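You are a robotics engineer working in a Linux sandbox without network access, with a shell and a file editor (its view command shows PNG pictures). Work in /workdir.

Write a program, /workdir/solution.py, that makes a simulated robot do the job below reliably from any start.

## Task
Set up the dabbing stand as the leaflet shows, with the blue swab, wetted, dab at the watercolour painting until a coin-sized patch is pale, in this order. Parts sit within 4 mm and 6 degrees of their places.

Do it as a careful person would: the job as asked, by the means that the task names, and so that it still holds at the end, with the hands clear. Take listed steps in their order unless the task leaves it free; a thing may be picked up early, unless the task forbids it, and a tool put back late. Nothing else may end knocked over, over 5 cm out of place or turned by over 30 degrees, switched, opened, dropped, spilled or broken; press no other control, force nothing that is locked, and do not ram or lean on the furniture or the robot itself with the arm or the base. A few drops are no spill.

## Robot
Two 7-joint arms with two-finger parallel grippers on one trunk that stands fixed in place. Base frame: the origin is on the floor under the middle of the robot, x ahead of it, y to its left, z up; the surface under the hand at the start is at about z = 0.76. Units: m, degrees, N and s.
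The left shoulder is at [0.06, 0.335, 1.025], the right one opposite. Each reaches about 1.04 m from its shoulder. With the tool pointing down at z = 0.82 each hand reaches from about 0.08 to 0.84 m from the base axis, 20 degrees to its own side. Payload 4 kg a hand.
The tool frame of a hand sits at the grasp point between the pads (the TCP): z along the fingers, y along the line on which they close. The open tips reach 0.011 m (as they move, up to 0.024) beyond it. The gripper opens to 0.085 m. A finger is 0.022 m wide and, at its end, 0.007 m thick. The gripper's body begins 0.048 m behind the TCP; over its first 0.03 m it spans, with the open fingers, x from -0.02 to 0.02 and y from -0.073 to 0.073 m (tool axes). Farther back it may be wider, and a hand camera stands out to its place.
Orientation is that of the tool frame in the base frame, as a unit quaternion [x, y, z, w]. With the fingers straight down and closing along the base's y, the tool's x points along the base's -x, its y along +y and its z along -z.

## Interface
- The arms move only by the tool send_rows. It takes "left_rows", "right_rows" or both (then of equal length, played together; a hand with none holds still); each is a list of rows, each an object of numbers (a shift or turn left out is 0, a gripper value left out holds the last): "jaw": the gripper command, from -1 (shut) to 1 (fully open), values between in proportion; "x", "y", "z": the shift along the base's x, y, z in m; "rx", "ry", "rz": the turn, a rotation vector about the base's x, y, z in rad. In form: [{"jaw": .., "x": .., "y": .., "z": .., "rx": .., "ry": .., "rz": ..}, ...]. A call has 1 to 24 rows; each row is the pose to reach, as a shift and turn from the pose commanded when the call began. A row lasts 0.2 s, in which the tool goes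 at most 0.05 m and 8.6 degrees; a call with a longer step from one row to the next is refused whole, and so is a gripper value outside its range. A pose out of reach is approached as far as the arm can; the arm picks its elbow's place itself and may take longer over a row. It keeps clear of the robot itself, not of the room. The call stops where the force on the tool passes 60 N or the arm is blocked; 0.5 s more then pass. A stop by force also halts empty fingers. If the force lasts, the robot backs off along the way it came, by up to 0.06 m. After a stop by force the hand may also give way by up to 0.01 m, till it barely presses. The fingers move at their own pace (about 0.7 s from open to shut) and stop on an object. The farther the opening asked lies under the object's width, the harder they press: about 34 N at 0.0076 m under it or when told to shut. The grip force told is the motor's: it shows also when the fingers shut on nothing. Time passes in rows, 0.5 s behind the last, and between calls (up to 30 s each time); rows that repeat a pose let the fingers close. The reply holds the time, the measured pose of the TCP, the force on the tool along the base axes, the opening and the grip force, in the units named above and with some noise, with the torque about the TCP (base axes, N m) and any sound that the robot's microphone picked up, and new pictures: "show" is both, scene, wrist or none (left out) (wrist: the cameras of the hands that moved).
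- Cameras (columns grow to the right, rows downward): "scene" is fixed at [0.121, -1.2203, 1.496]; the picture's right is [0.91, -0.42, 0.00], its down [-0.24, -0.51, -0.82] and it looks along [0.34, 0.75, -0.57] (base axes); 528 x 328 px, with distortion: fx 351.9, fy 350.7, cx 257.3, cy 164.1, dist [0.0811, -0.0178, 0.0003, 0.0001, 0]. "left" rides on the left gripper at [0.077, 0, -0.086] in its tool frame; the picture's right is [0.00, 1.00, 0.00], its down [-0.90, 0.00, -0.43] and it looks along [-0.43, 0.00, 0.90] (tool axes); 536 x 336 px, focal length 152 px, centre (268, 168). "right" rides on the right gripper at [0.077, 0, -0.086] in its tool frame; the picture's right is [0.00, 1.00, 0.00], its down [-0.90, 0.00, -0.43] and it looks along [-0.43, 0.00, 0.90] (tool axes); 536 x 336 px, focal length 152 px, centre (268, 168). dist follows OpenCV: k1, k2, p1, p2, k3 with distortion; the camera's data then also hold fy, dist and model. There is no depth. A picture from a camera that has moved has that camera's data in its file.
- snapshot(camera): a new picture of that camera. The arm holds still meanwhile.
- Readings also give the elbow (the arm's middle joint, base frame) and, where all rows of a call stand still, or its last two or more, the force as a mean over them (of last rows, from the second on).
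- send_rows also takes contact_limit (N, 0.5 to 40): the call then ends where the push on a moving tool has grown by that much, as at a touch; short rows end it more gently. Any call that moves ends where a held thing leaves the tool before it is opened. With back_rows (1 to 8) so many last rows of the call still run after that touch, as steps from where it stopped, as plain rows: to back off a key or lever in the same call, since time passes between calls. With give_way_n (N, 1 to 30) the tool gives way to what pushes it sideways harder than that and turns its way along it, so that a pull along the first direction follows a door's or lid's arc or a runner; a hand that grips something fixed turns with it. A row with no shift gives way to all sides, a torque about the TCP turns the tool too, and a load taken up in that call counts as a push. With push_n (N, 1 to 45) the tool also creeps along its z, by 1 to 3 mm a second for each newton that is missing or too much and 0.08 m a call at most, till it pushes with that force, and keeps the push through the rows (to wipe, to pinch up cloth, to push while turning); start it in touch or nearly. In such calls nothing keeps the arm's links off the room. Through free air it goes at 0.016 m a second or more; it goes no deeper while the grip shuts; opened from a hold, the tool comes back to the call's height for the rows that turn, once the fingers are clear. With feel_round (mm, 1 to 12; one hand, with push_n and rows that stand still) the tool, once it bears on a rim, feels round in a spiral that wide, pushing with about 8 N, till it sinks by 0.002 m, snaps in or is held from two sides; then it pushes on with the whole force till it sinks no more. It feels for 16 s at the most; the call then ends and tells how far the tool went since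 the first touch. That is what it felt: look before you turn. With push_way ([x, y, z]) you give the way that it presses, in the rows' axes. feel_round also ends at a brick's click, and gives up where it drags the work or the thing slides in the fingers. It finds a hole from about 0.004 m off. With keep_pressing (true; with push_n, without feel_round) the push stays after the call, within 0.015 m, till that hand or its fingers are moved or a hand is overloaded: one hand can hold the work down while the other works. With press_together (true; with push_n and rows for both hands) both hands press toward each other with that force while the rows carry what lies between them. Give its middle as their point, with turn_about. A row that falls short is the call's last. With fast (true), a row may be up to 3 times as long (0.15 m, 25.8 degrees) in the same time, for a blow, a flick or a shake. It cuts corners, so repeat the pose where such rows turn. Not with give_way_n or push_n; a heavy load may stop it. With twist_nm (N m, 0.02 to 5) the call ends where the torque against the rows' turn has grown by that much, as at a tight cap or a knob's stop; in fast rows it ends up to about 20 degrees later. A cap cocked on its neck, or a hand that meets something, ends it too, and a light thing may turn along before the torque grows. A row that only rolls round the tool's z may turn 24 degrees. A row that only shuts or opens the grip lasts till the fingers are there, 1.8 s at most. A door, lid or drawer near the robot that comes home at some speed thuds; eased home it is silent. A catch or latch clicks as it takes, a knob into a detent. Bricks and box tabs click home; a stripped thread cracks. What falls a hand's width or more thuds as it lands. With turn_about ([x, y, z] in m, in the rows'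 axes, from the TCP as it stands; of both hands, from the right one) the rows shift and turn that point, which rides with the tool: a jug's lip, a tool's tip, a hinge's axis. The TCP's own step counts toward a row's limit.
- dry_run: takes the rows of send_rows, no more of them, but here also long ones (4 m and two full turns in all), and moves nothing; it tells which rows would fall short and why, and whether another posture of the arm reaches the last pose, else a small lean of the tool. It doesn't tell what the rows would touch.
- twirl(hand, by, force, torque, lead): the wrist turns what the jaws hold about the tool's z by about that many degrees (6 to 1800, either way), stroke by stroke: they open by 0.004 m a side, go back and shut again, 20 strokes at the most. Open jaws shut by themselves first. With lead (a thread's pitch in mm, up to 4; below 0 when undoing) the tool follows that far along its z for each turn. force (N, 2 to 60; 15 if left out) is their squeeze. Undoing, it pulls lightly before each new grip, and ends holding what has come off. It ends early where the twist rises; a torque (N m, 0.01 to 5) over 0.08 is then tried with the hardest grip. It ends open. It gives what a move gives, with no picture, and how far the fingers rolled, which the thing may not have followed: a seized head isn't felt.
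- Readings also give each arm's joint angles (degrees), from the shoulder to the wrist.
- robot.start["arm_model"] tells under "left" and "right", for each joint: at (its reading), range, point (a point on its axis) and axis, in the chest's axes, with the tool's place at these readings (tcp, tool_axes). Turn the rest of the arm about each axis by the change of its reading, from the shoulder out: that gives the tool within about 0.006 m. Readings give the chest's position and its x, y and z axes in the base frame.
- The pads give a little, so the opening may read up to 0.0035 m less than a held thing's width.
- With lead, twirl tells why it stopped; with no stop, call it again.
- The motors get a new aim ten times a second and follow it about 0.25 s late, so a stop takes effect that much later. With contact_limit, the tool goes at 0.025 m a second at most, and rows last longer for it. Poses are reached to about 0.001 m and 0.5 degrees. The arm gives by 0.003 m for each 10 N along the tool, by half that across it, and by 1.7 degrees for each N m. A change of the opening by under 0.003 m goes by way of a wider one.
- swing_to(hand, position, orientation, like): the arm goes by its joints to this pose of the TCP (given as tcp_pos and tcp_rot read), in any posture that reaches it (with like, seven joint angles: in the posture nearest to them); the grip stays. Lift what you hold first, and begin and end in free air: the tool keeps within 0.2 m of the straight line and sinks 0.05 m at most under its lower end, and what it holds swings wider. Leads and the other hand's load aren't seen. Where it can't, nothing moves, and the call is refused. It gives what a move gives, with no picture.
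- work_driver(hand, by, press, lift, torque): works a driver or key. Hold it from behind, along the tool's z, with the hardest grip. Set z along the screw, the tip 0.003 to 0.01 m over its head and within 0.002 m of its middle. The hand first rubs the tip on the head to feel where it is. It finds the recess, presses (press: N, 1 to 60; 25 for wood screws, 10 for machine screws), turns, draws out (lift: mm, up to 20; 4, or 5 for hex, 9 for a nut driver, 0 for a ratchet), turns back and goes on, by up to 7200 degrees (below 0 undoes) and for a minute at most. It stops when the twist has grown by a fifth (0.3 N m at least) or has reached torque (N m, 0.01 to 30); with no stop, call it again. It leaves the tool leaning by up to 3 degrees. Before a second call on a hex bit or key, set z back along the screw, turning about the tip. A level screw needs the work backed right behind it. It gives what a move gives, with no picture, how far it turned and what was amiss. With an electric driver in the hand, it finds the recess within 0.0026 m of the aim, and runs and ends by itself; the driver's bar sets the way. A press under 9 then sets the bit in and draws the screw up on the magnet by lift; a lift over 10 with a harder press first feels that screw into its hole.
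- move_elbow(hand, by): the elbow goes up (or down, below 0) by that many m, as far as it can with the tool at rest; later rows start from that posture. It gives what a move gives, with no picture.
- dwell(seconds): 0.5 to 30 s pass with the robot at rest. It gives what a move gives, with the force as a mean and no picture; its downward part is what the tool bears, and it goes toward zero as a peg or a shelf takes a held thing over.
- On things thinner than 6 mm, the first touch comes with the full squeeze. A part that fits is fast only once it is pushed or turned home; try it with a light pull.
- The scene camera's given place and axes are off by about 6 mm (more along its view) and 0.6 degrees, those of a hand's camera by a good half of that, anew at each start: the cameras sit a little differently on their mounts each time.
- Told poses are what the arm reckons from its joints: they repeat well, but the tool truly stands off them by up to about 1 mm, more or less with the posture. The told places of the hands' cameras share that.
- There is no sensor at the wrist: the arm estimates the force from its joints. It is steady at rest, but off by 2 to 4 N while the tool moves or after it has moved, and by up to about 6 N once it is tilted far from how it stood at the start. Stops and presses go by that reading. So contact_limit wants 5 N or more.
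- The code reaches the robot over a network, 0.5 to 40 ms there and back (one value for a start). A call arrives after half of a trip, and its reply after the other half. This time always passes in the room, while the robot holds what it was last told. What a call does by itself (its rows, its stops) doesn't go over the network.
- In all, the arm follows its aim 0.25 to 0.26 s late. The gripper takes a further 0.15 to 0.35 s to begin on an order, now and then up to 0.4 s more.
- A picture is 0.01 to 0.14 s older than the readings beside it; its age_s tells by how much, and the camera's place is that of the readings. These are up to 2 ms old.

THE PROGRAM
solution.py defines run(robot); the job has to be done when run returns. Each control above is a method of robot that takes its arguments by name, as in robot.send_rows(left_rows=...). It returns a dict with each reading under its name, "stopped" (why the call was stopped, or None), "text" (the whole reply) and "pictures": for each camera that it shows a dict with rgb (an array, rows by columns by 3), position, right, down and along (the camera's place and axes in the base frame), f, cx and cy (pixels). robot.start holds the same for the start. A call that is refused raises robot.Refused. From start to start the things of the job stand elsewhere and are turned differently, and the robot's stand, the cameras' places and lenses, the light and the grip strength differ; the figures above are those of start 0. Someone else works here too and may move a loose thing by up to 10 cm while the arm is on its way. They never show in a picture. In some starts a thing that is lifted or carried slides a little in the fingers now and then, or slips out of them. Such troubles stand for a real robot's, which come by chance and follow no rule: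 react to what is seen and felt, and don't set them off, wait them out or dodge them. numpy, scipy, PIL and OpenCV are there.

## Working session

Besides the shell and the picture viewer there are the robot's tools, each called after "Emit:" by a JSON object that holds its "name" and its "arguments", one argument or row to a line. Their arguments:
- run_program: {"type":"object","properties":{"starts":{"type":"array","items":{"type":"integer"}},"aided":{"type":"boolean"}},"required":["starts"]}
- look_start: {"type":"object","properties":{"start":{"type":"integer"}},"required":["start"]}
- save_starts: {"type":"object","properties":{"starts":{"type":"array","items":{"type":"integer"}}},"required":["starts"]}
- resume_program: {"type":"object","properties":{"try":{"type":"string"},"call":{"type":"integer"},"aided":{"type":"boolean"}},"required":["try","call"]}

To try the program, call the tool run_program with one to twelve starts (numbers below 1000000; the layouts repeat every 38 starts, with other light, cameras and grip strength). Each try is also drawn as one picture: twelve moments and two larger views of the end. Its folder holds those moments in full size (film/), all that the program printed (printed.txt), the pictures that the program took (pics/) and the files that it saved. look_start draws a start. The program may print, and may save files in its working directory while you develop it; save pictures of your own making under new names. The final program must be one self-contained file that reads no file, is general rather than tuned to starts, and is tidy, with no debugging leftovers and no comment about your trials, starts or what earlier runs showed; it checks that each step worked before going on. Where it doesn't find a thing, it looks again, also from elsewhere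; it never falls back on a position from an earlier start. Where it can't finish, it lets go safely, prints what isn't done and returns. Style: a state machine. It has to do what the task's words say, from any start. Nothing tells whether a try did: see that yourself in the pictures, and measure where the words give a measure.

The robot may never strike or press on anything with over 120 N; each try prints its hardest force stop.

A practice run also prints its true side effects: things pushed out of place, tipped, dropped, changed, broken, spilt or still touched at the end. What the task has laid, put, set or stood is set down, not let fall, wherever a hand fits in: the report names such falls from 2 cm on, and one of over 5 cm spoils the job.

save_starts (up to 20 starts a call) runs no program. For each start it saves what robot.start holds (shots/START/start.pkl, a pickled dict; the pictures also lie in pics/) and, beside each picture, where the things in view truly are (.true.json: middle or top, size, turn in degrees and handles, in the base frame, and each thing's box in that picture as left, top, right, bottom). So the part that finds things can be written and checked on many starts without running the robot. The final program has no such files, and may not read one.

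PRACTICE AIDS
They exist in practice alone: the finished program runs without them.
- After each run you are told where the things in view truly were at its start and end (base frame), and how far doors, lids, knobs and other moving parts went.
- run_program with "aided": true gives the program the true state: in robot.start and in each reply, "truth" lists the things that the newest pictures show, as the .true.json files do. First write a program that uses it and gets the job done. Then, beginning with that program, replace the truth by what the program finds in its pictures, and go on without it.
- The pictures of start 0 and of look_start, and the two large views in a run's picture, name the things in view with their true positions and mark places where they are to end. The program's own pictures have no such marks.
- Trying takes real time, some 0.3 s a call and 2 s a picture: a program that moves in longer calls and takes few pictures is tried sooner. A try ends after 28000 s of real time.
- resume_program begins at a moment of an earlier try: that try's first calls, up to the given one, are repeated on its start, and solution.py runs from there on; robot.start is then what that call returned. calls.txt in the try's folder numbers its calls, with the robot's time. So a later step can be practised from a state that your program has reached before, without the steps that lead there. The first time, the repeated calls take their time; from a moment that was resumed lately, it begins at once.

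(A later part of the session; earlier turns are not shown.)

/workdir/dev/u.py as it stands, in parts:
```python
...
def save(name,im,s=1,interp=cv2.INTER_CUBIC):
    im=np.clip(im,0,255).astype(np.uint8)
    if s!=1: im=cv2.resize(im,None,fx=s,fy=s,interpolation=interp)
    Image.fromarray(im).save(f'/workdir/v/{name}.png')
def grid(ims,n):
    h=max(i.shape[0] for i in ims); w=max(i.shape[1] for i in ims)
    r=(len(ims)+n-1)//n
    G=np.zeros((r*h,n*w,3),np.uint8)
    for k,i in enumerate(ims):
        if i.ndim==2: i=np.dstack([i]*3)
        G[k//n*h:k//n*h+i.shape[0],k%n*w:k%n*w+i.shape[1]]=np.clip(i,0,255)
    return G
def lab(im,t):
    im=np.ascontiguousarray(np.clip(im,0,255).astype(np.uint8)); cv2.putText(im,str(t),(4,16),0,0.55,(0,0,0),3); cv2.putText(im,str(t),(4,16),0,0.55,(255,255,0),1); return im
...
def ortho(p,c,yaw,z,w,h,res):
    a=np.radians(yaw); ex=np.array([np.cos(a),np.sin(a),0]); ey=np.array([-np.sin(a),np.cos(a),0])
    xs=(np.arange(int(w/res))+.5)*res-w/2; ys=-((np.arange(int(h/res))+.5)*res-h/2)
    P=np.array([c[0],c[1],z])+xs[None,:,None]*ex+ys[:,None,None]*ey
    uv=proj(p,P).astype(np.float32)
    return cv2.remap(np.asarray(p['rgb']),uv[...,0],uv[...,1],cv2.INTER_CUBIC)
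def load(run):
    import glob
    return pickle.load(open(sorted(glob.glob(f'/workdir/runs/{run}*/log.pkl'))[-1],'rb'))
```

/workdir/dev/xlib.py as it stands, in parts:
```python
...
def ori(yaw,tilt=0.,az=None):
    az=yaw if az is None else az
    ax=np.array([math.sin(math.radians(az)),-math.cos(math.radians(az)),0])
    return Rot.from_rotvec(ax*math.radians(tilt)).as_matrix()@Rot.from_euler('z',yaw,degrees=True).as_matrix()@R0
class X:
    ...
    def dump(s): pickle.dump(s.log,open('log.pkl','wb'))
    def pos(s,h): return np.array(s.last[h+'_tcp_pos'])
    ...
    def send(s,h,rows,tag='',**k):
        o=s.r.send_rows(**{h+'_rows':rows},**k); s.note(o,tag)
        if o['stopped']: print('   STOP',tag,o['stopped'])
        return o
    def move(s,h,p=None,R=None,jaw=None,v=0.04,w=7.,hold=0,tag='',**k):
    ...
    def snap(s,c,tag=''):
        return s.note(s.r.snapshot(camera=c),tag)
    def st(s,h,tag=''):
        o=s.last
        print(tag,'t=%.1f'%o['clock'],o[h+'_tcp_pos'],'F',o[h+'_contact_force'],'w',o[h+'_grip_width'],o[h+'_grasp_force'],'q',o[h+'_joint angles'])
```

```bash
cd /workdir/runs/004_start0; cut -c1-200 printed.txt | head -9; cd /workdir/dev; python3 -c "
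from u import *
L=load('004')
ims=[lab(cv2.resize(p['rgb'][110:250,198:338],None,fx=2.8,fy=2.8,interpolation=cv2.INTER_CUBIC),t) for t,o in L[1:] for c,p in o['pictures'].items() if c=='left']
print(len(ims))
save('a',grid(ims[1:5]+ims[6:10]+ims[10:],4))
"
```

```text
 t=3.5 [0.7394, 0.2885, 0.8704] F [1.1, 1.2, 1.6] w 0.0297 0.1 q [-4.1, 42.3, -14.0, 92.4, 47.2, 15.4, 133.8]
 t=5.4 [0.7671, 0.2899, 0.828] F [-0.5, -0.2, 1.9] w 0.0297 0.0 q [-2.3, 48.6, -11.1, 87.8, 48.8, 12.9, 132.4]
shut t=7.1 [0.7678, 0.2895, 0.8282] F [1.6, 0.7, 2.8] w 0.0048 30.7 q [-1.5, 48.6, -10.1, 87.8, 49.1, 12.7, 131.8]
 t=9.4 [0.7682, 0.2891, 0.8697] F [1.4, -0.7, 2.5] w 0.0048 30.5 q [-6.4, 45.8, -18.2, 86.0, 46.9, 19.4, 137.3]
{'name': 'blue swab', 'centre': [0.78, 0.289, 0.845], 'size': [0.005, 0.005, 0.074], 'yaw': -79.0, 'tilt': 0, 'foot_top_z': [0.808, 0.882]}
 t=10.7 [0.7166, 0.2391, 0.9189] F [3.3, -0.4, 2.8] w 0.0048 29.9 q [0.4, 36.5, -15.9, 93.0, 44.0, 22.2, 132.5]
{'name': 'blue swab', 'centre': [0.728, 0.239, 0.894], 'size': [0.005, 0.005, 0.074], 'yaw': -79.0, 'tilt': 1, 'foot_top_z': [0.857, 0.931]}
 t=13.7 [0.4556, 0.0349, 0.9081] F [2.3, -0.9, 1.3] w 0.0048 30.4 q [36.7, 19.3, 1.0, 126.5, 58.8, -1.7, 122.8]
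{'name': 'blue swab', 'centre': [0.465, 0.028, 0.883], 'size': [0.005, 0.005, 0.074], 'yaw': -116.0, 'tilt': 0, 'foot_top_z': [0.846, 0.92]}
14
```

View /workdir/v/a.png

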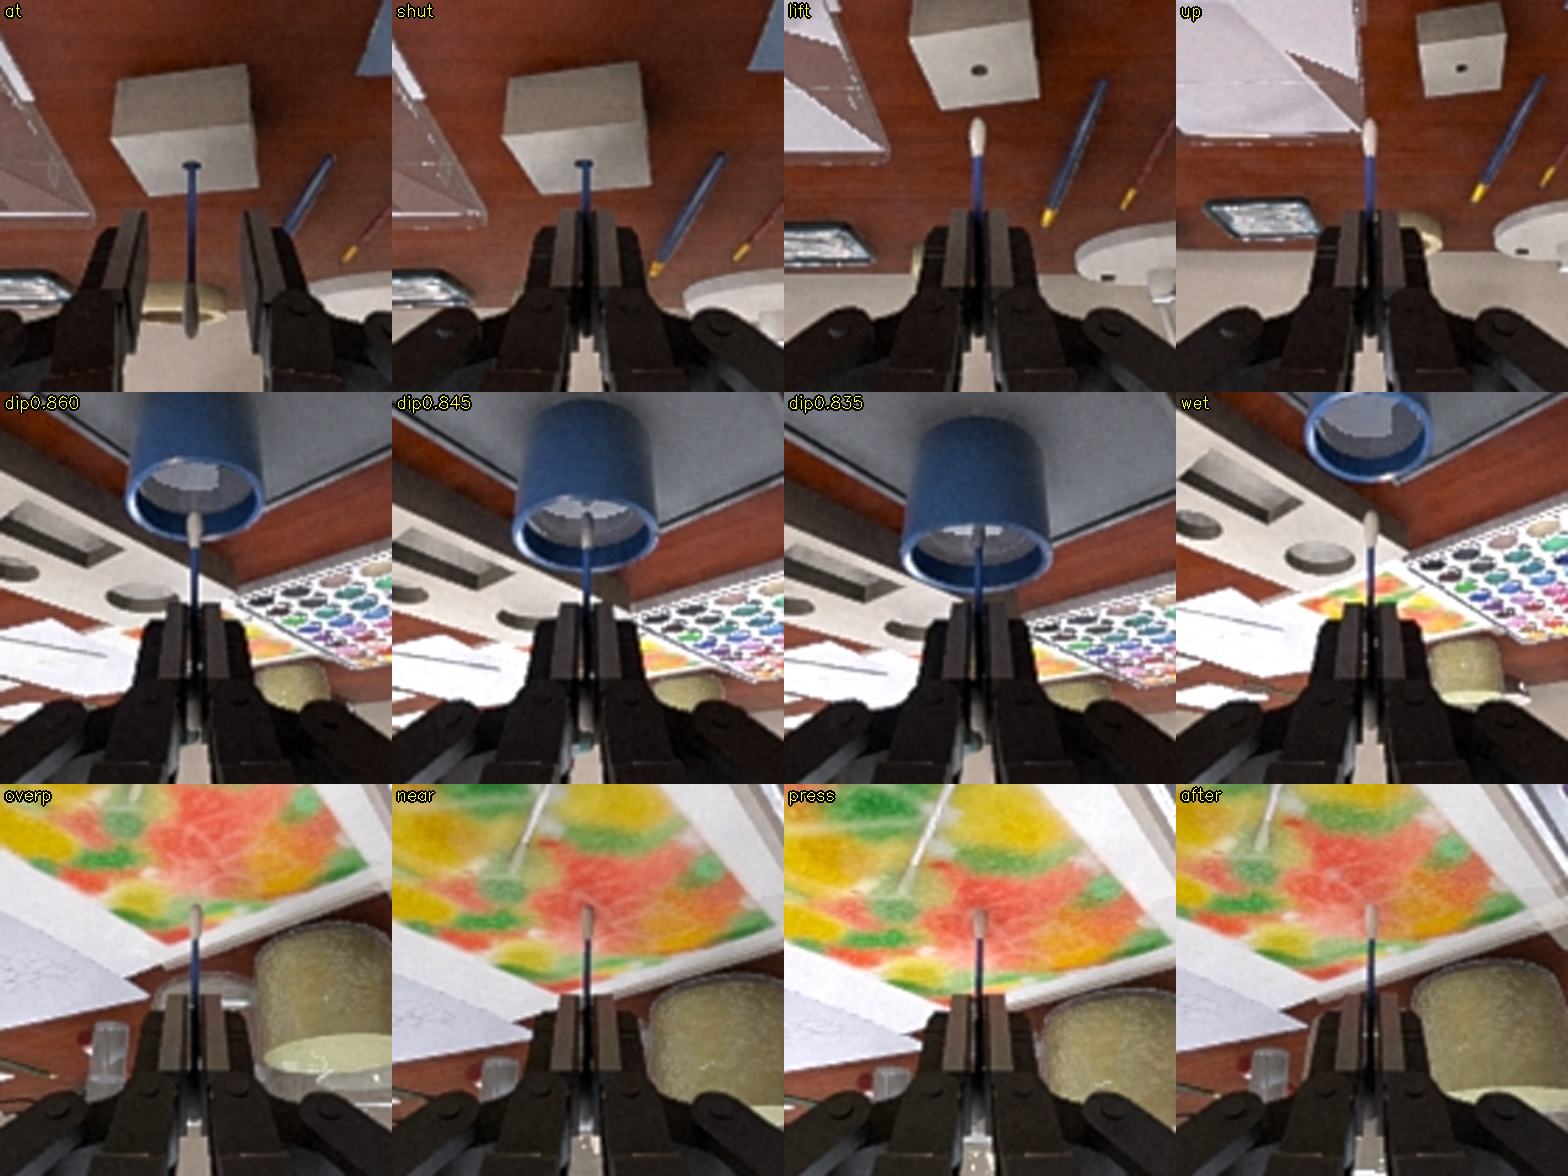

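```bash
cd /workdir/dev; cat > e3.py <<'EOF'
def run(robot):
    x=X(robot)
    try:
        R=ori(-38,35)
        def tcp(g): return np.array(g)-R[:,2]*0.021
        ZC=0.8223
        def look(tag):
            x.move('left',[0.62,0.05,0.92],R)
            x.move('right',[0.74,-0.15,0.83],ori(0,0),hold=1,show='wrist',tag=tag)
            x.move('right',[0.55,-0.35,0.95],ori(0,0))
        def wet():
            x.move('left',tcp([0.464,0.027,0.89]),R)
            x.move('left',tcp([0.464,0.027,0.833]),R,v=0.015,hold=5)
            x.move('left',tcp([0.464,0.027,0.89]),R,v=0.015,show='wrist',tag='wet')
        def goto(px,py):
            p=tcp([px,py,0]); p[2]=ZC+0.04; x.move('left',p,R)
            p[2]=ZC+0.005; x.move('left',p,R,v=0.015,hold=1)
        def up(): x.move('left',x.pos('left')+[0,0,0.05])
        def dabs(n,depth,hold=2):
            rows=[]
            for i in range(n): rows+=[{'z':-0.005-depth}]*hold+[{'z':0.}]*2
            m=(24//(hold+2))*(hold+2)
            while rows: x.send('left',rows[:m]); rows=rows[m:]
        x.move('right',[0.55,-0.35,0.95],ori(0,0))
        look('l0')
        wet(); goto(0.76,-0.135); dabs(6,0.002); x.snap('left','tip'); up(); look('l1')
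        goto(0.76,-0.12); dabs(6,0.002); up()
        wet(); goto(0.76,-0.15); dabs(1,0.002,hold=15); up()
        wet(); goto(0.735,-0.12); dabs(6,0.004); up()
        look('l2')
        wet(); goto(0.70,-0.195); dabs(18,0.002); x.snap('left','tip'); up()
        wet(); goto(0.685,-0.16); 
        x.send('left',[{'z':-0.007}]*2+[{'z':-0.007,'x':0.004*(i%2),'y':0} for i in range(1,13)]+[{'z':0}]*2); up()
        look('l3')
        robot.dwell(seconds=30); look('l4')
        print(x.T['blue swab'])
    finally: x.dump()
EOF
cat xlib.py e3.py > ../solution.py
```

```text
(no output)
```

Emit:
{"name": "resume_program", "arguments": {
  "try": "004_start0",
  "call": 27,
  "aided": true
}}

```text
start 0: the program ran to its end; ended at 213 s after 60 calls; force stops 0; side effects: harm booked: scuffed mm2 (painting, law paint: 0.0 to 162.0); picture: runs/005_start0/film.png
truly, at the start (base frame, m): stone dabbing stand middle [0.473, -0.099, 0.772], turned 4.0 degrees; pink blotting block middle [0.309, -0.175, 0.774], turned 93.0 degrees; yellow rinse cup middle [0.322, -0.268, 0.782], turned 142.0 degrees; blue water cup middle [0.464, 0.027, 0.788], turned 136.0 degrees; black swab pot middle [0.491, -0.27, 0.78], turned -53.0 degrees; blue swab middle [0.78, 0.289, 0.803], turned -79.0 degrees; watercolour painting middle [0.729, -0.222, 0.761], its own corners [[0.627, -0.073, 0.76], [0.627, -0.37, 0.76], [0.83, -0.37, 0.76], [0.83, -0.073, 0.76]], 100% lying open; bottom strip of masking tape middle [0.627, -0.156, 0.76], its own corners [[0.615, -0.065, 0.76], [0.615, -0.246, 0.76], [0.639, -0.245, 0.761], [0.638, -0.065, 0.76]], 100% lying open; yellow cup board middle [0.439, -0.378, 0.765], turned -94.0 degrees; blue cup board middle [0.439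, 0.041, 0.765], turned -87.0 degrees; folded paper towel middle [0.643, -0.338, 0.763], its own corners [[0.567, -0.391, 0.761], [0.638, -0.433, 0.761], [0.636, -0.432, 0.761], [0.566, -0.39, 0.761]], 35% lying open; used cotton swab middle [0.699, -0.111, 0.765], turned -62.0 degrees; pencil sketch of a flower middle [0.706, -0.366, 0.76], its own corners [[0.578, -0.236, 0.76], [0.545, -0.448, 0.76], [0.83, -0.497, 0.76], [0.869, -0.279, 0.76]], 100% lying open; left strip of masking tape middle [0.744, -0.076, 0.761], its own corners [[0.616, -0.064, 0.76], [0.616, -0.089, 0.76], [0.867, -0.086, 0.76], [0.876, -0.063, 0.76]], 100% lying open; watercolour paint box middle [0.753, 0.009, 0.767], turned -89.0 degrees; paint box lid middle [0.75, 0.161, 0.763], turned to 180.0 degrees (shut 0.0, open 180.0)
truly, at the end (base frame, m): stone dabbing stand middle [0.473, -0.099, 0.772], turned 4.0 degrees; pink blotting block middle [0.309, -0.175, 0.774], turned 93.0 degrees; yellow rinse cup middle [0.322, -0.268, 0.782], turned 142.0 degrees; blue water cup middle [0.464, 0.027, 0.788], turned 136.0 degrees; black swab pot middle [0.491, -0.27, 0.78], turned -53.0 degrees; blue swab middle [0.624, 0.048, 0.896], turned -100.0 degrees; watercolour painting middle [0.729, -0.222, 0.761], its own corners [[0.627, -0.073, 0.76], [0.627, -0.37, 0.76], [0.83, -0.37, 0.76], [0.83, -0.073, 0.76]], 100% lying open; watercolour paint box middle [0.753, 0.009, 0.767], turned -89.0 degrees; folded paper towel middle [0.643, -0.338, 0.763], its own corners [[0.567, -0.391, 0.761], [0.638, -0.433, 0.761], [0.636, -0.432, 0.761], [0.566, -0.39, 0.761]], 35% lying open; round brush no. 6 middle [0.761, 0.07, 0.77], turned -1.0 degrees; yellow cup board middle [0.439, -0.378, 0.765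], turned -94.0 degrees; paint box lid middle [0.75, 0.161, 0.763], turned to 180.0 degrees (shut 0.0, open 180.0); used cotton swab middle [0.698, -0.111, 0.765], turned -64.0 degrees; left strip of masking tape middle [0.744, -0.076, 0.761], its own corners [[0.616, -0.064, 0.76], [0.616, -0.089, 0.76], [0.867, -0.086, 0.76], [0.876, -0.063, 0.76]], 100% lying open; blue cup board middle [0.439, 0.041, 0.765], turned -87.0 degrees; pencil sketch of a flower middle [0.706, -0.366, 0.76], its own corners [[0.578, -0.236, 0.76], [0.545, -0.448, 0.76], [0.83, -0.497, 0.76], [0.869, -0.279, 0.76]], 100% lying open
truly, parts that move: paint box lid turns from 0 (shut) to 180 (open) degrees: 180 at the start, 180 to 180 on the way, 180 at the end
{'name': 'blue swab', 'centre': [0.624, 0.048, 0.896], 'size': [0.005, 0.005, 0.074], 'yaw': -100.0, 'tilt': 18, 'foot_top_z': [0.859, 0.932]}
```

```bash
cd /workdir/dev; python3 -c "
from u import *
L=load('005')
ims=[]
for t,o in L:
    if t[0]=='l' and len(t)==2:
        ims.append(lab(ortho(o['pictures']['right'],(0.725,-0.155),-90,0.761,0.13,0.14,0.00025),t))
    if t in('tip','wet'):
        s=[q for q in o['truth'] if q['name']=='blue swab']; print(t,s and (s[0]['centre'],s[0]['tilt']))
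ims2=[lab(cv2.resize(o['pictures']['left']['rgb'][120:220,238:298],None,fx=3.7,fy=3.7,interpolation=cv2.INTER_CUBIC),t) for t,o in L if t in('tip','wet')]
save('a',grid(ims,3)); save('b',grid(ims2,7))
"
```

```text
wet ([0.464, 0.028, 0.882], 1)
tip ([0.759, -0.134, 0.801], 3)
wet ([0.462, 0.029, 0.883], 7)
wet ([0.462, 0.029, 0.882], 7)
wet ([0.459, 0.03, 0.881], 12)
tip ([0.695, -0.189, 0.803], 18)
wet ([0.457, 0.032, 0.884], 18)
```

View /workdir/v/a.png

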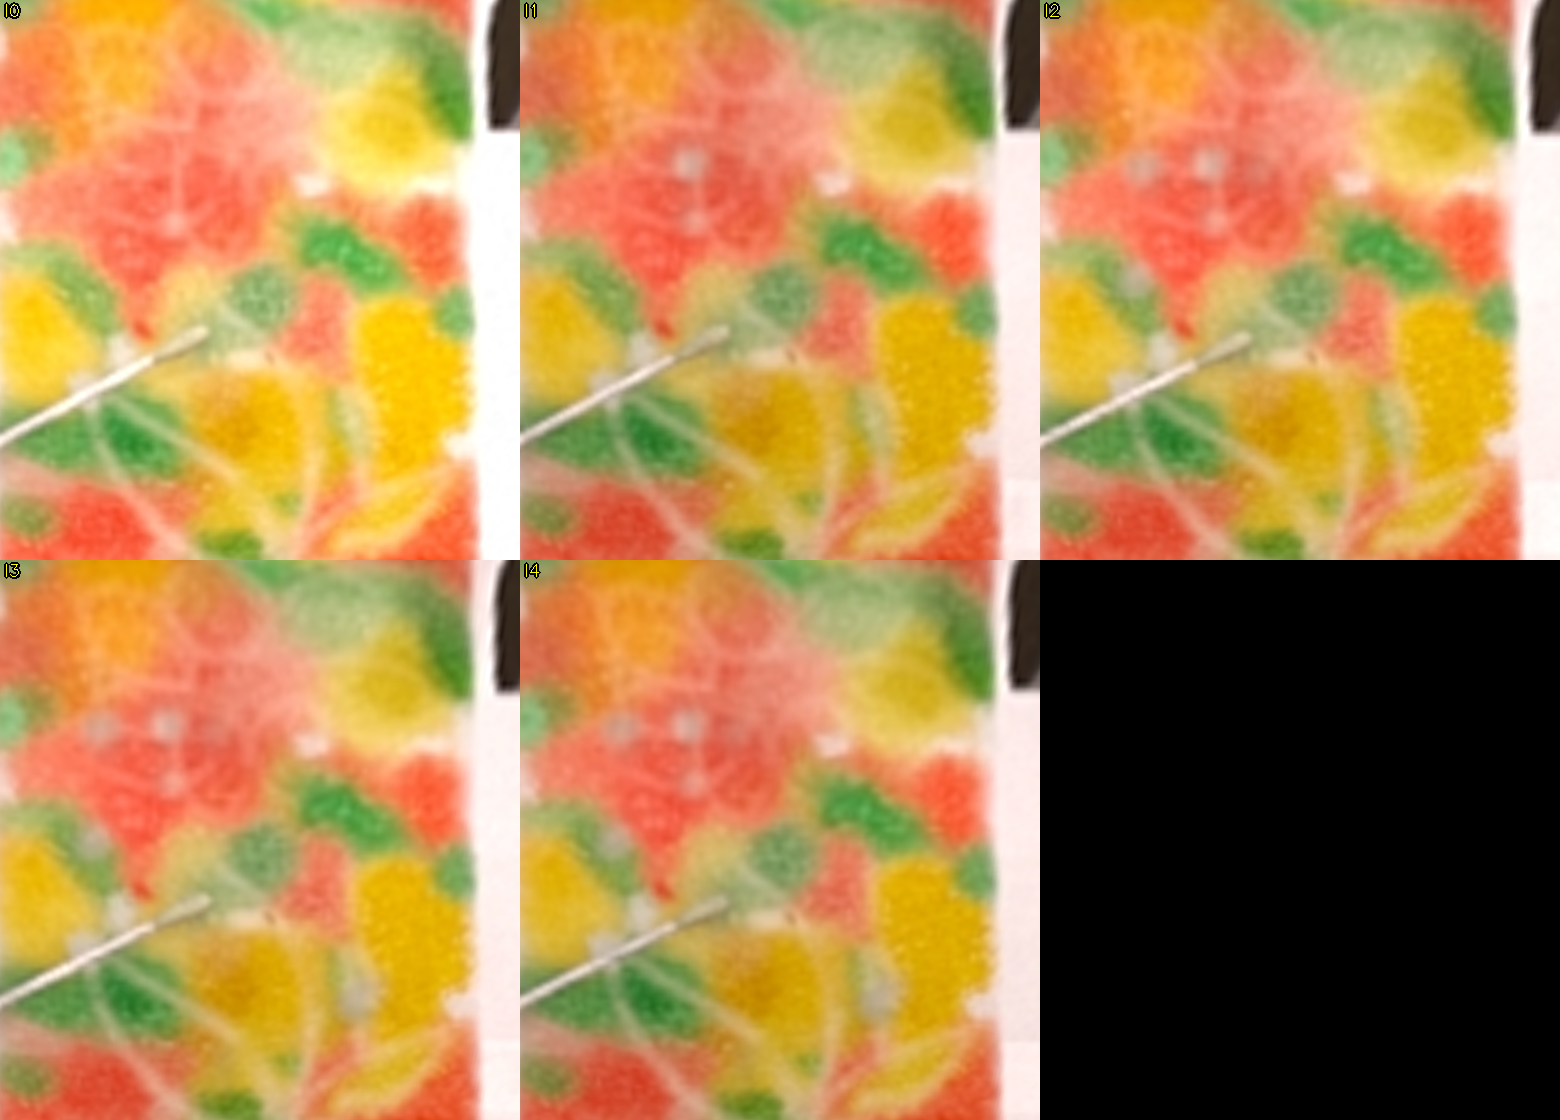

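View /workdir/v/b.png

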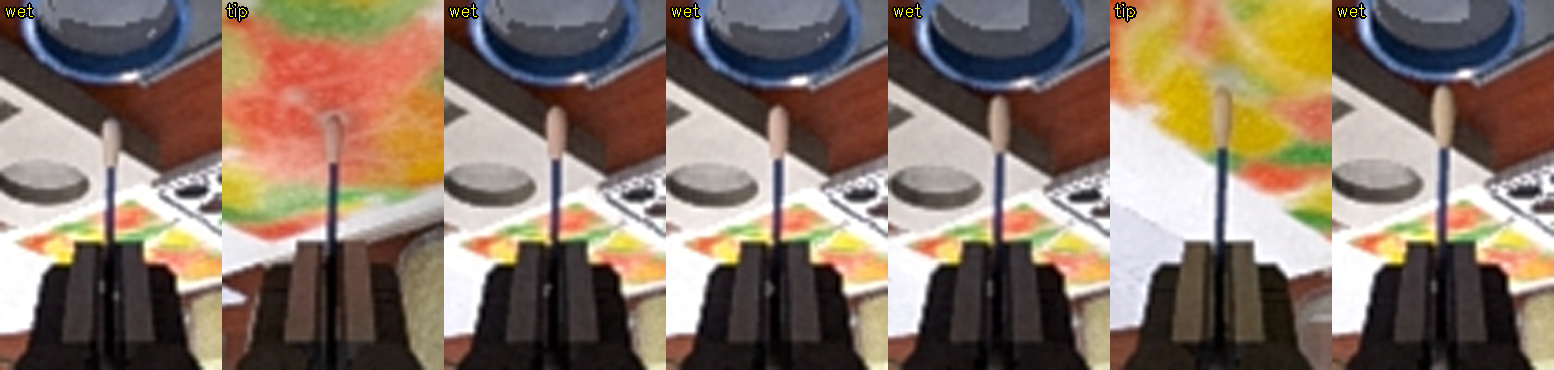

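```bash
cd /workdir/dev; cat > xdab.py <<'EOF'
class D:
    def __init__(s,x):
        s.x=x; s.R=ori(-38,35); s.zc=None
    def tcp(s,foot,R=None):
        R=s.R if R is None else R
        return np.array(foot)+[0,0,0.040]-R[:,2]*0.023+R[:,0]*0.002
    def look(s,tag):
        x=s.x
        x.move('left',[0.62,0.05,0.92],s.R)
        x.move('right',[0.765,-0.15,0.80],ori(0,0),hold=1,show='wrist',tag=tag)
        x.move('right',[0.55,-0.35,0.95],ori(0,0))
    def wet(s,cup=(0.464,0.027,0.766),hold=5):
        x=s.x; c=np.array(cup)
        x.move('left',s.tcp(c+[0,0,0.075]),s.R)
        x.move('left',s.tcp(c+[0,0,0.020]),s.R,v=0.015,hold=hold)
        x.move('left',s.tcp(c+[0,0,0.075]),s.R,v=0.015)
    def goto(s,px,py):
        x=s.x; p=s.tcp([px,py,0.80]); x.move('left',p,s.R)
        p=s.tcp([px,py,0.765])
        if s.zc: p[2]=s.zc+0.002
        x.move('left',p,s.R,v=0.012,hold=2); x.move('left',p,s.R,hold=2)
    def find(s):
        x=s.x; z0=x.pos('left')[2]; c=0
        for k in range(20):
            o=x.send('left',[{'z':-0.00025},{'z':-0.0005},{'z':-0.0005}]); c+=0.0005
            lag=x.pos('left')[2]-(z0-c)
            print('  find',k,round(x.pos('left')[2],4),round(lag*1000,2),o['left_contact_force'])
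            if lag>0.0006: break
        s.zc=x.pos('left')[2]
        x.send('left',[{'z':lag+0.002}]*3)
        x.move('left',[*x.pos('left')[:2],s.zc+0.002],hold=2)
    def up(s): s.x.move('left',s.x.pos('left')+[0,0,0.05])
    def dabs(s,n,depth,hold=2,off=(0,0)):
        one=[{'z':-0.0015}]+[{'z':-0.002-depth}]*hold+[{'z':0.}]*2
        rows=one*n; m=(24//len(one))*len(one)
        while rows: s.x.send('left',rows[:m]); rows=rows[m:]
    def shift(s,dx,dy): s.x.send('left',[{'x':dx,'y':dy}]*2)
EOF
cat > e4.py <<'EOF'
def run(robot):
    x=X(robot); d=D(x)
    try:
        x.move('right',[0.55,-0.35,0.95],ori(0,0))
        R=ori(0,35); z=R[:,2]
        g=d.tcp([0.780,0.289,0.766],R)
        x.move('left',[0.6,0.3,0.95],R)
        x.move('left',g-z*0.05,R,jaw=-0.3)
        x.move('left',g,R,v=0.01,hold=2); x.move('left',g,R,hold=2)
        o=x.send('left',[{'jaw':-1}]*3,show='wrist',tag='shut'); x.st('left','shut')
        x.move('left',g+[0,0,0.04],R,v=0.005,show='wrist',tag='lift'); x.st('left')
        print(x.T['blue swab'])
        x.move('left',g+[-0.05,-0.05,0.09],R)
        d.look('l0')
        print('RESUME HERE',x.last['clock'])
        d.wet(); d.goto(0.735,-0.128); d.find(); print('zc',d.zc)
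        for n in (1,2,4,8):
            d.shift(0.011,0); d.dabs(n,0.0007)
        x.snap('left','tip'); print(x.T['blue swab']); d.up(); d.look('l1')
    finally: x.dump()
EOF
cat xlib.py xdab.py e4.py > ../solution.py
```

```text
(no output)
```

Emit:
{"name": "run_program", "arguments": {
  "starts": [0],
  "aided": true
}}

```text
start 0: the program ran to its end; ended at 63 s after 34 calls; force stops 0; side effects: none; picture: runs/006_start0/film.png
truly, at the start (base frame, m): stone dabbing stand middle [0.473, -0.099, 0.772], turned 4.0 degrees; pink blotting block middle [0.309, -0.175, 0.774], turned 93.0 degrees; yellow rinse cup middle [0.322, -0.268, 0.782], turned 142.0 degrees; blue water cup middle [0.464, 0.027, 0.788], turned 136.0 degrees; black swab pot middle [0.491, -0.27, 0.78], turned -53.0 degrees; blue swab middle [0.78, 0.289, 0.803], turned -79.0 degrees; watercolour painting middle [0.729, -0.222, 0.761], its own corners [[0.627, -0.073, 0.76], [0.627, -0.37, 0.76], [0.83, -0.37, 0.76], [0.83, -0.073, 0.76]], 100% lying open; bottom strip of masking tape middle [0.627, -0.156, 0.76], its own corners [[0.615, -0.065, 0.76], [0.615, -0.246, 0.76], [0.639, -0.245, 0.761], [0.638, -0.065, 0.76]], 100% lying open; yellow cup board middle [0.439, -0.378, 0.765], turned -94.0 degrees; blue cup board middle [0.439, 0.041, 0.765], turned -87.0 degrees; folded paper towel middle [0.643, -0.338, 0.763], its own corners [[0.567, -0.391, 0.761], [0.638, -0.433, 0.761], [0.636, -0.432, 0.761], [0.566, -0.39, 0.761]], 35% lying open; used cotton swab middle [0.699, -0.111, 0.765], turned -62.0 degrees; pencil sketch of a flower middle [0.706, -0.366, 0.76], its own corners [[0.578, -0.236, 0.76], [0.545, -0.448, 0.76], [0.83, -0.497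, 0.76], [0.869, -0.279, 0.76]], 100% lying open; left strip of masking tape middle [0.744, -0.076, 0.761], its own corners [[0.616, -0.064, 0.76], [0.616, -0.089, 0.76], [0.867, -0.086, 0.76], [0.876, -0.063, 0.76]], 100% lying open; watercolour paint box middle [0.753, 0.009, 0.767], turned -89.0 degrees; paint box lid middle [0.75, 0.161, 0.763], turned to 180.0 degrees (shut 0.0, open 180.0)
truly, at the end (base frame, m): stone dabbing stand middle [0.473, -0.099, 0.772], turned 4.0 degrees; pink blotting block middle [0.309, -0.175, 0.774], turned 93.0 degrees; yellow rinse cup middle [0.322, -0.268, 0.782], turned 142.0 degrees; blue water cup middle [0.464, 0.027, 0.788], turned 136.0 degrees; black swab pot middle [0.491, -0.27, 0.78], turned -53.0 degrees; blue swab middle [0.631, 0.041, 0.898], turned -106.0 degrees; watercolour painting middle [0.729, -0.222, 0.761], its own corners [[0.627, -0.073, 0.76], [0.627, -0.37, 0.76], [0.83, -0.37, 0.76], [0.83, -0.073, 0.76]], 100% lying open; watercolour paint box middle [0.753, 0.009, 0.767], turned -89.0 degrees; folded paper towel middle [0.643, -0.338, 0.763], its own corners [[0.567, -0.391, 0.761], [0.638, -0.433, 0.761], [0.636, -0.432, 0.761], [0.566, -0.39, 0.761]], 35% lying open; round brush no. 6 middle [0.761, 0.07, 0.77], turned -1.0 degrees; yellow cup board middle [0.439, -0.378, 0.765], turned -94.0 degrees; paint box lid middle [0.75, 0.161, 0.763], turned to 180.0 degrees (shut 0.0, open 180.0); used cotton swab middle [0.699, -0.111, 0.765], turned -62.0 degrees; left strip of masking tape middle [0.744, -0.076, 0.761], its own corners [[0.616, -0.064, 0.76], [0.616, -0.089, 0.76], [0.867, -0.086, 0.76], [0.876, -0.063, 0.76]], 100% lying open; blue cup board middle [0.439, 0.041, 0.765], turned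 -87.0 degrees; pencil sketch of a flower middle [0.706, -0.366, 0.76], its own corners [[0.578, -0.236, 0.76], [0.545, -0.448, 0.76], [0.83, -0.497, 0.76], [0.869, -0.279, 0.76]], 100% lying open
truly, parts that move: paint box lid turns from 0 (shut) to 180 (open) degrees: 180 at the start, 180 to 180 on the way, 180 at the end
shut t=9.5 [0.7653, 0.2892, 0.8243] F [0.2, -0.8, 3.0] w 0.0029 28.1 q [-1.8, 48.8, -10.5, 88.0, 49.3, 12.7, 131.4]
 t=11.7 [0.7651, 0.2885, 0.8636] F [0.9, 0.2, 2.2] w 0.0029 27.8 q [-4.8, 45.7, -15.6, 86.8, 44.9, 17.8, 137.9]
{'name': 'blue swab', 'centre': [0.779, 0.289, 0.842], 'size': [0.005, 0.005, 0.074], 'yaw': -79.0, 'tilt': 0, 'foot_top_z': [0.805, 0.879]}
RESUME HERE 20.2
  find 0 0.8232 0.8 [2.2, -0.7, 4.1]
zc 0.8232
{'name': 'blue swab', 'centre': [0.779, -0.127, 0.804], 'size': [0.005, 0.005, 0.074], 'yaw': -108.0, 'tilt': 0, 'foot_top_z': [0.767, 0.841]}
```

```bash
cd /workdir/dev; grep -n " 20.2 s" ../runs/006_start0/calls.txt; python3 - <<'EOF'
s=open('xdab.py').read()
a=s.index("    def find(s):"); b=s.index("    def up(s)")
s=s[:a]+'''    def find(s):
        x=s.x; z0=x.pos('left')[2]; c=0; zs=[z0]; out=[]
        for k in range(30):
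            o=x.send('left',[{'z':-0.00025},{'z':-0.0005}]); c+=0.0005
            zs.append(x.pos('left')[2]); out.append('%.1f/%.1f'%((zs[-1]-z0+c)*1000,o['left_contact_force'][2]))
            if len(zs)>3 and zs[-4]-zs[-1]<0.00045: break
        print(' '.join(out))
        s.zc=zs[-1]; lag=zs[-1]-z0+c
        x.send('left',[{'z':lag+0.002}]*3); print('after back',x.pos('left')[2]-s.zc)
'''+s[b:]
open('xdab.py','w').write(s)
EOF
cat > e5.py <<'EOF'
def run(robot):
    x=X(robot); d=D(x)
    try:
        d.wet(); d.goto(0.735,-0.128); d.find(); print('zc',d.zc)
        for n in (1,2,4,8):
            d.shift(0.011,0); z=x.pos('left')[2]; d.dabs(n,0.0007); print(n,z-d.zc,x.pos('left')[2]-d.zc)
        x.snap('left','tip'); print(x.T['blue swab']); d.up(); d.look('l1')
    finally: x.dump()
EOF
cat xlib.py xdab.py e5.py > ../solution.py
```

```text
11:11 20.2 s send_rows
```

Emit:
{"name": "resume_program", "arguments": {
  "try": "006_start0",
  "call": 11,
  "aided": true
}}

```text
start 0: the program ran to its end; ended at 71 s after 32 calls; force stops 0; side effects: none; picture: runs/007_start0/film.png
truly, at the start (base frame, m): stone dabbing stand middle [0.473, -0.099, 0.772], turned 4.0 degrees; pink blotting block middle [0.309, -0.175, 0.774], turned 93.0 degrees; yellow rinse cup middle [0.322, -0.268, 0.782], turned 142.0 degrees; blue water cup middle [0.464, 0.027, 0.788], turned 136.0 degrees; black swab pot middle [0.491, -0.27, 0.78], turned -53.0 degrees; blue swab middle [0.78, 0.289, 0.803], turned -79.0 degrees; watercolour painting middle [0.729, -0.222, 0.761], its own corners [[0.627, -0.073, 0.76], [0.627, -0.37, 0.76], [0.83, -0.37, 0.76], [0.83, -0.073, 0.76]], 100% lying open; bottom strip of masking tape middle [0.627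, -0.156, 0.76], its own corners [[0.615, -0.065, 0.76], [0.615, -0.246, 0.76], [0.639, -0.245, 0.761], [0.638, -0.065, 0.76]], 100% lying open; yellow cup board middle [0.439, -0.378, 0.765], turned -94.0 degrees; blue cup board middle [0.439, 0.041, 0.765], turned -87.0 degrees; folded paper towel middle [0.643, -0.338, 0.763], its own corners [[0.567, -0.391, 0.761], [0.638, -0.433, 0.761], [0.636, -0.432, 0.761], [0.566, -0.39, 0.761]], 35% lying open; used cotton swab middle [0.699, -0.111, 0.765], turned -62.0 degrees; pencil sketch of a flower middle [0.706, -0.366, 0.76], its own corners [[0.578, -0.236, 0.76], [0.545, -0.448, 0.76], [0.83, -0.497, 0.76], [0.869, -0.279, 0.76]], 100% lying open; left strip of masking tape middle [0.744, -0.076, 0.761], its own corners [[0.616, -0.064, 0.76], [0.616, -0.089, 0.76], [0.867, -0.086, 0.76], [0.876, -0.063, 0.76]], 100% lying open; watercolour paint box middle [0.753, 0.009, 0.767], turned -89.0 degrees; paint box lid middle [0.75, 0.161, 0.763], turned to 180.0 degrees (shut 0.0, open 180.0)
truly, at the end (base frame, m): stone dabbing stand middle [0.473, -0.099, 0.772], turned 4.0 degrees; pink blotting block middle [0.309, -0.175, 0.774], turned 93.0 degrees; yellow rinse cup middle [0.322, -0.268, 0.782], turned 142.0 degrees; blue water cup middle [0.464, 0.027, 0.788], turned 136.0 degrees; black swab pot middle [0.491, -0.27, 0.78], turned -53.0 degrees; blue swab middle [0.632, 0.041, 0.899], turned -103.0 degrees; watercolour painting middle [0.729, -0.222, 0.761], its own corners [[0.627, -0.073, 0.76], [0.627, -0.37, 0.76], [0.83, -0.37, 0.76], [0.83, -0.073, 0.76]], 100% lying open; watercolour paint box middle [0.753, 0.009, 0.767], turned -89.0 degrees; folded paper towel middle [0.643, -0.338, 0.763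], its own corners [[0.567, -0.391, 0.761], [0.638, -0.433, 0.761], [0.636, -0.432, 0.761], [0.566, -0.39, 0.761]], 35% lying open; round brush no. 6 middle [0.761, 0.07, 0.77], turned -1.0 degrees; yellow cup board middle [0.439, -0.378, 0.765], turned -94.0 degrees; paint box lid middle [0.75, 0.161, 0.763], turned to 180.0 degrees (shut 0.0, open 180.0); left strip of masking tape middle [0.744, -0.076, 0.761], its own corners [[0.616, -0.064, 0.76], [0.616, -0.089, 0.76], [0.867, -0.086, 0.76], [0.876, -0.063, 0.76]], 100% lying open; used cotton swab middle [0.699, -0.111, 0.765], turned -63.0 degrees; blue cup board middle [0.439, 0.041, 0.765], turned -87.0 degrees; pencil sketch of a flower middle [0.706, -0.366, 0.76], its own corners [[0.578, -0.236, 0.76], [0.545, -0.448, 0.76], [0.83, -0.497, 0.76], [0.869, -0.279, 0.76]], 100% lying open
truly, parts that move: paint box lid turns from 0 (shut) to 180 (open) degrees: 180 at the start, 180 to 180 on the way, 180 at the end
0.5/3.7 -0.2/2.6 0.5/2.5 -0.1/2.8 0.6/3.5 -0.2/3.5 0.5/3.8 -0.1/4.0 0.5/2.6 0.9/3.7 1.4/4.1
after back 0.0018000000000000238
zc 0.8184
1 0.0020999999999999908 0.0019000000000000128
2 0.0014999999999999458 0.0019000000000000128
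4 0.0014999999999999458 0.0021999999999999797
8 0.0014999999999999458 0.0019000000000000128
{'name': 'blue swab', 'centre': [0.78, -0.127, 0.799], 'size': [0.005, 0.005, 0.074], 'yaw': -106.0, 'tilt': 0, 'foot_top_z': [0.762, 0.836]}
```

```bash
cd /workdir/dev; cat > cmp.py <<'EOF'
from u import *
import sys
def o_(L,t): return [o for tt,o in L if tt==t][-1]['pictures']['right']
def ort(p): return ortho(p,(0.745,-0.152),-90,0.761,0.115,0.125,0.00025).astype(np.float32)
ref=ort(o_(load('006'),'l0'))
ims=[]
for a in sys.argv[1:]:
    r,t=a.split(':'); im=ort(o_(load(r),t))
    W=np.eye(2,3,dtype=np.float32)
    g=lambda i: cv2.GaussianBlur(np.log(i[...,0]+5)-np.log(i[...,1]+5),(0,0),2)
    _,W=cv2.findTransformECC(g(ref),g(im),W,cv2.MOTION_AFFINE)
    im=cv2.warpAffine(im,W,im.shape[1::-1],flags=cv2.INTER_LINEAR+cv2.WARP_INVERSE_MAP,borderMode=cv2.BORDER_REPLICATE)
    ch=lambda i: cv2.GaussianBlur((i.max(2)-i.min(2))/i.max(2),(0,0),2)
    rt=ch(im)/ch(ref); rt/=np.median(rt)
    ims+=[lab(im,a),cv2.applyColorMap(np.clip((1-rt)*255,0,255).astype(np.uint8),cv2.COLORMAP_TURBO)[...,::-1]]
save('a',grid(ims,min(4,len(ims))),0.85 if len(ims)>2 else 1)
EOF
python3 cmp.py 007:l1
```

```text
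(no output)
```

View /workdir/v/a.png

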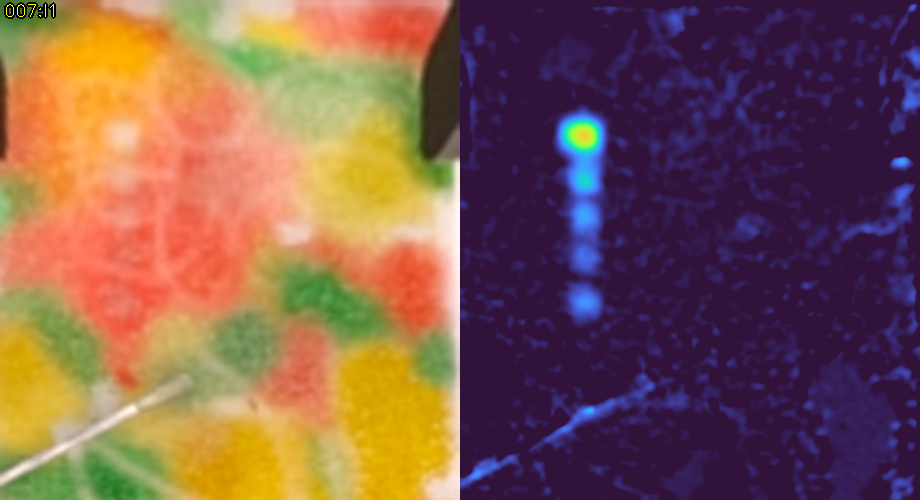

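```bash
cd /workdir/dev; cat >> xdab.py <<'EOF'
    def grid(s,pts,depth,H=0.003):
        for i in range(0,len(pts),4):
            rows=[]; b=s.cur.copy()
            for p in pts[i:i+4]:
                q={'x':float(p[0]-b[0]),'y':float(p[1]-b[1])}
                rows+=[{**q,'z':z} for z in (0.,-H+0.0007,-H-depth,-H-depth,-H+0.001,0.)]
            s.cur=np.array(p); s.x.send('left',rows)
def hexpts(pitch,rad):
    P=[(pitch*(i+j/2),pitch*j*0.866) for j in range(-5,6) for i in (range(-6,7) if j%2 else range(6,-7,-1))]
    return [p for p in P if math.hypot(*p)<=rad]
EOF
cat > e6.py <<'EOF'
def run(robot):
    x=X(robot); d=D(x)
    try:
        d.zc=0.8184
        P=hexpts(0.005,0.0101)
        for k in range(4):
            d.wet(); d.goto(0.755,-0.135); x.send('left',[{'z':0.001}]*2); d.cur=np.zeros(2)
            z=x.pos('left')[2]-d.zc
            d.grid(P,0.0008); d.grid(P[::-1],0.0008)
            x.snap('left','tip'); print(k,z,x.pos('left')[2]-d.zc,x.T['blue swab']['tilt'],x.last['clock']); d.up(); d.look('p%d'%k)
    finally: x.dump()
EOF
cat xlib.py xdab.py e6.py > ../solution.py
```

```text
(no output)
```

Emit:
{"name": "resume_program", "arguments": {
  "try": "006_start0",
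  "call": 11,
  "aided": true
}}

```text
start 0: the program ran to its end; ended at 308 s after 88 calls; force stops 0; side effects: harm booked: scuffed mm2 (painting, law paint: 0.0 to 81.0); picture: runs/008_start0/film.png
truly, at the start (base frame, m): stone dabbing stand middle [0.473, -0.099, 0.772], turned 4.0 degrees; pink blotting block middle [0.309, -0.175, 0.774], turned 93.0 degrees; yellow rinse cup middle [0.322, -0.268, 0.782], turned 142.0 degrees; blue water cup middle [0.464, 0.027, 0.788], turned 136.0 degrees; black swab pot middle [0.491, -0.27, 0.78], turned -53.0 degrees; blue swab middle [0.78, 0.289, 0.803], turned -79.0 degrees; watercolour painting middle [0.729, -0.222, 0.761], its own corners [[0.627, -0.073, 0.76], [0.627, -0.37, 0.76], [0.83, -0.37, 0.76], [0.83, -0.073, 0.76]], 100% lying open; bottom strip of masking tape middle [0.627, -0.156, 0.76], its own corners [[0.615, -0.065, 0.76], [0.615, -0.246, 0.76], [0.639, -0.245, 0.761], [0.638, -0.065, 0.76]], 100% lying open; yellow cup board middle [0.439, -0.378, 0.765], turned -94.0 degrees; blue cup board middle [0.439, 0.041, 0.765], turned -87.0 degrees; folded paper towel middle [0.643, -0.338, 0.763], its own corners [[0.567, -0.391, 0.761], [0.638, -0.433, 0.761], [0.636, -0.432, 0.761], [0.566, -0.39, 0.761]], 35% lying open; used cotton swab middle [0.699, -0.111, 0.765], turned -62.0 degrees; pencil sketch of a flower middle [0.706, -0.366, 0.76], its own corners [[0.578, -0.236, 0.76], [0.545, -0.448, 0.76], [0.83, -0.497, 0.76], [0.869, -0.279, 0.76]], 100% lying open; left strip of masking tape middle [0.744, -0.076, 0.761], its own corners [[0.616, -0.064, 0.76], [0.616, -0.089, 0.76], [0.867, -0.086, 0.76], [0.876, -0.063, 0.76]], 100% lying open; watercolour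 paint box middle [0.753, 0.009, 0.767], turned -89.0 degrees; paint box lid middle [0.75, 0.161, 0.763], turned to 180.0 degrees (shut 0.0, open 180.0)
truly, at the end (base frame, m): stone dabbing stand middle [0.473, -0.099, 0.772], turned 4.0 degrees; pink blotting block middle [0.309, -0.175, 0.774], turned 93.0 degrees; yellow rinse cup middle [0.322, -0.268, 0.782], turned 142.0 degrees; blue water cup middle [0.464, 0.027, 0.788], turned 136.0 degrees; black swab pot middle [0.491, -0.27, 0.78], turned -53.0 degrees; blue swab middle [0.632, 0.042, 0.898], turned -98.0 degrees; watercolour painting middle [0.729, -0.222, 0.761], its own corners [[0.627, -0.073, 0.76], [0.627, -0.37, 0.76], [0.83, -0.37, 0.76], [0.83, -0.073, 0.76]], 100% lying open; watercolour paint box middle [0.753, 0.009, 0.767], turned -89.0 degrees; folded paper towel middle [0.643, -0.338, 0.763], its own corners [[0.567, -0.391, 0.761], [0.638, -0.433, 0.761], [0.636, -0.432, 0.761], [0.566, -0.39, 0.761]], 35% lying open; round brush no. 6 middle [0.761, 0.07, 0.77], turned -1.0 degrees; yellow cup board middle [0.439, -0.378, 0.765], turned -94.0 degrees; paint box lid middle [0.75, 0.161, 0.763], turned to 180.0 degrees (shut 0.0, open 180.0); used cotton swab middle [0.699, -0.111, 0.765], turned -63.0 degrees; left strip of masking tape middle [0.744, -0.076, 0.761], its own corners [[0.616, -0.064, 0.76], [0.616, -0.089, 0.76], [0.867, -0.086, 0.76], [0.876, -0.063, 0.76]], 100% lying open; blue cup board middle [0.439, 0.041, 0.765], turned -87.0 degrees; pencil sketch of a flower middle [0.706, -0.366, 0.76], its own corners [[0.578, -0.236, 0.76], [0.545, -0.448, 0.76], [0.83, -0.497, 0.76], [0.869, -0.279, 0.76]], 100% lying open
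truly, parts that move: paint box lid turns from 0 (shut) to 180 (open) degrees: 180 at the start, 180 to 180 on the way, 180 at the end
0 0.0030999999999999917 0.0022999999999999687 0 82.5
1 0.0035999999999999366 0.0037000000000000366 0 153.4
2 0.0021999999999999797 0.0029000000000000137 0 225.7
3 0.0025999999999999357 0.0030000000000000027 0 299.4
```

```bash
cd /workdir/dev; python3 cmp.py 008:p0 008:p1 008:p2 008:p3
```

```text
(no output)
```

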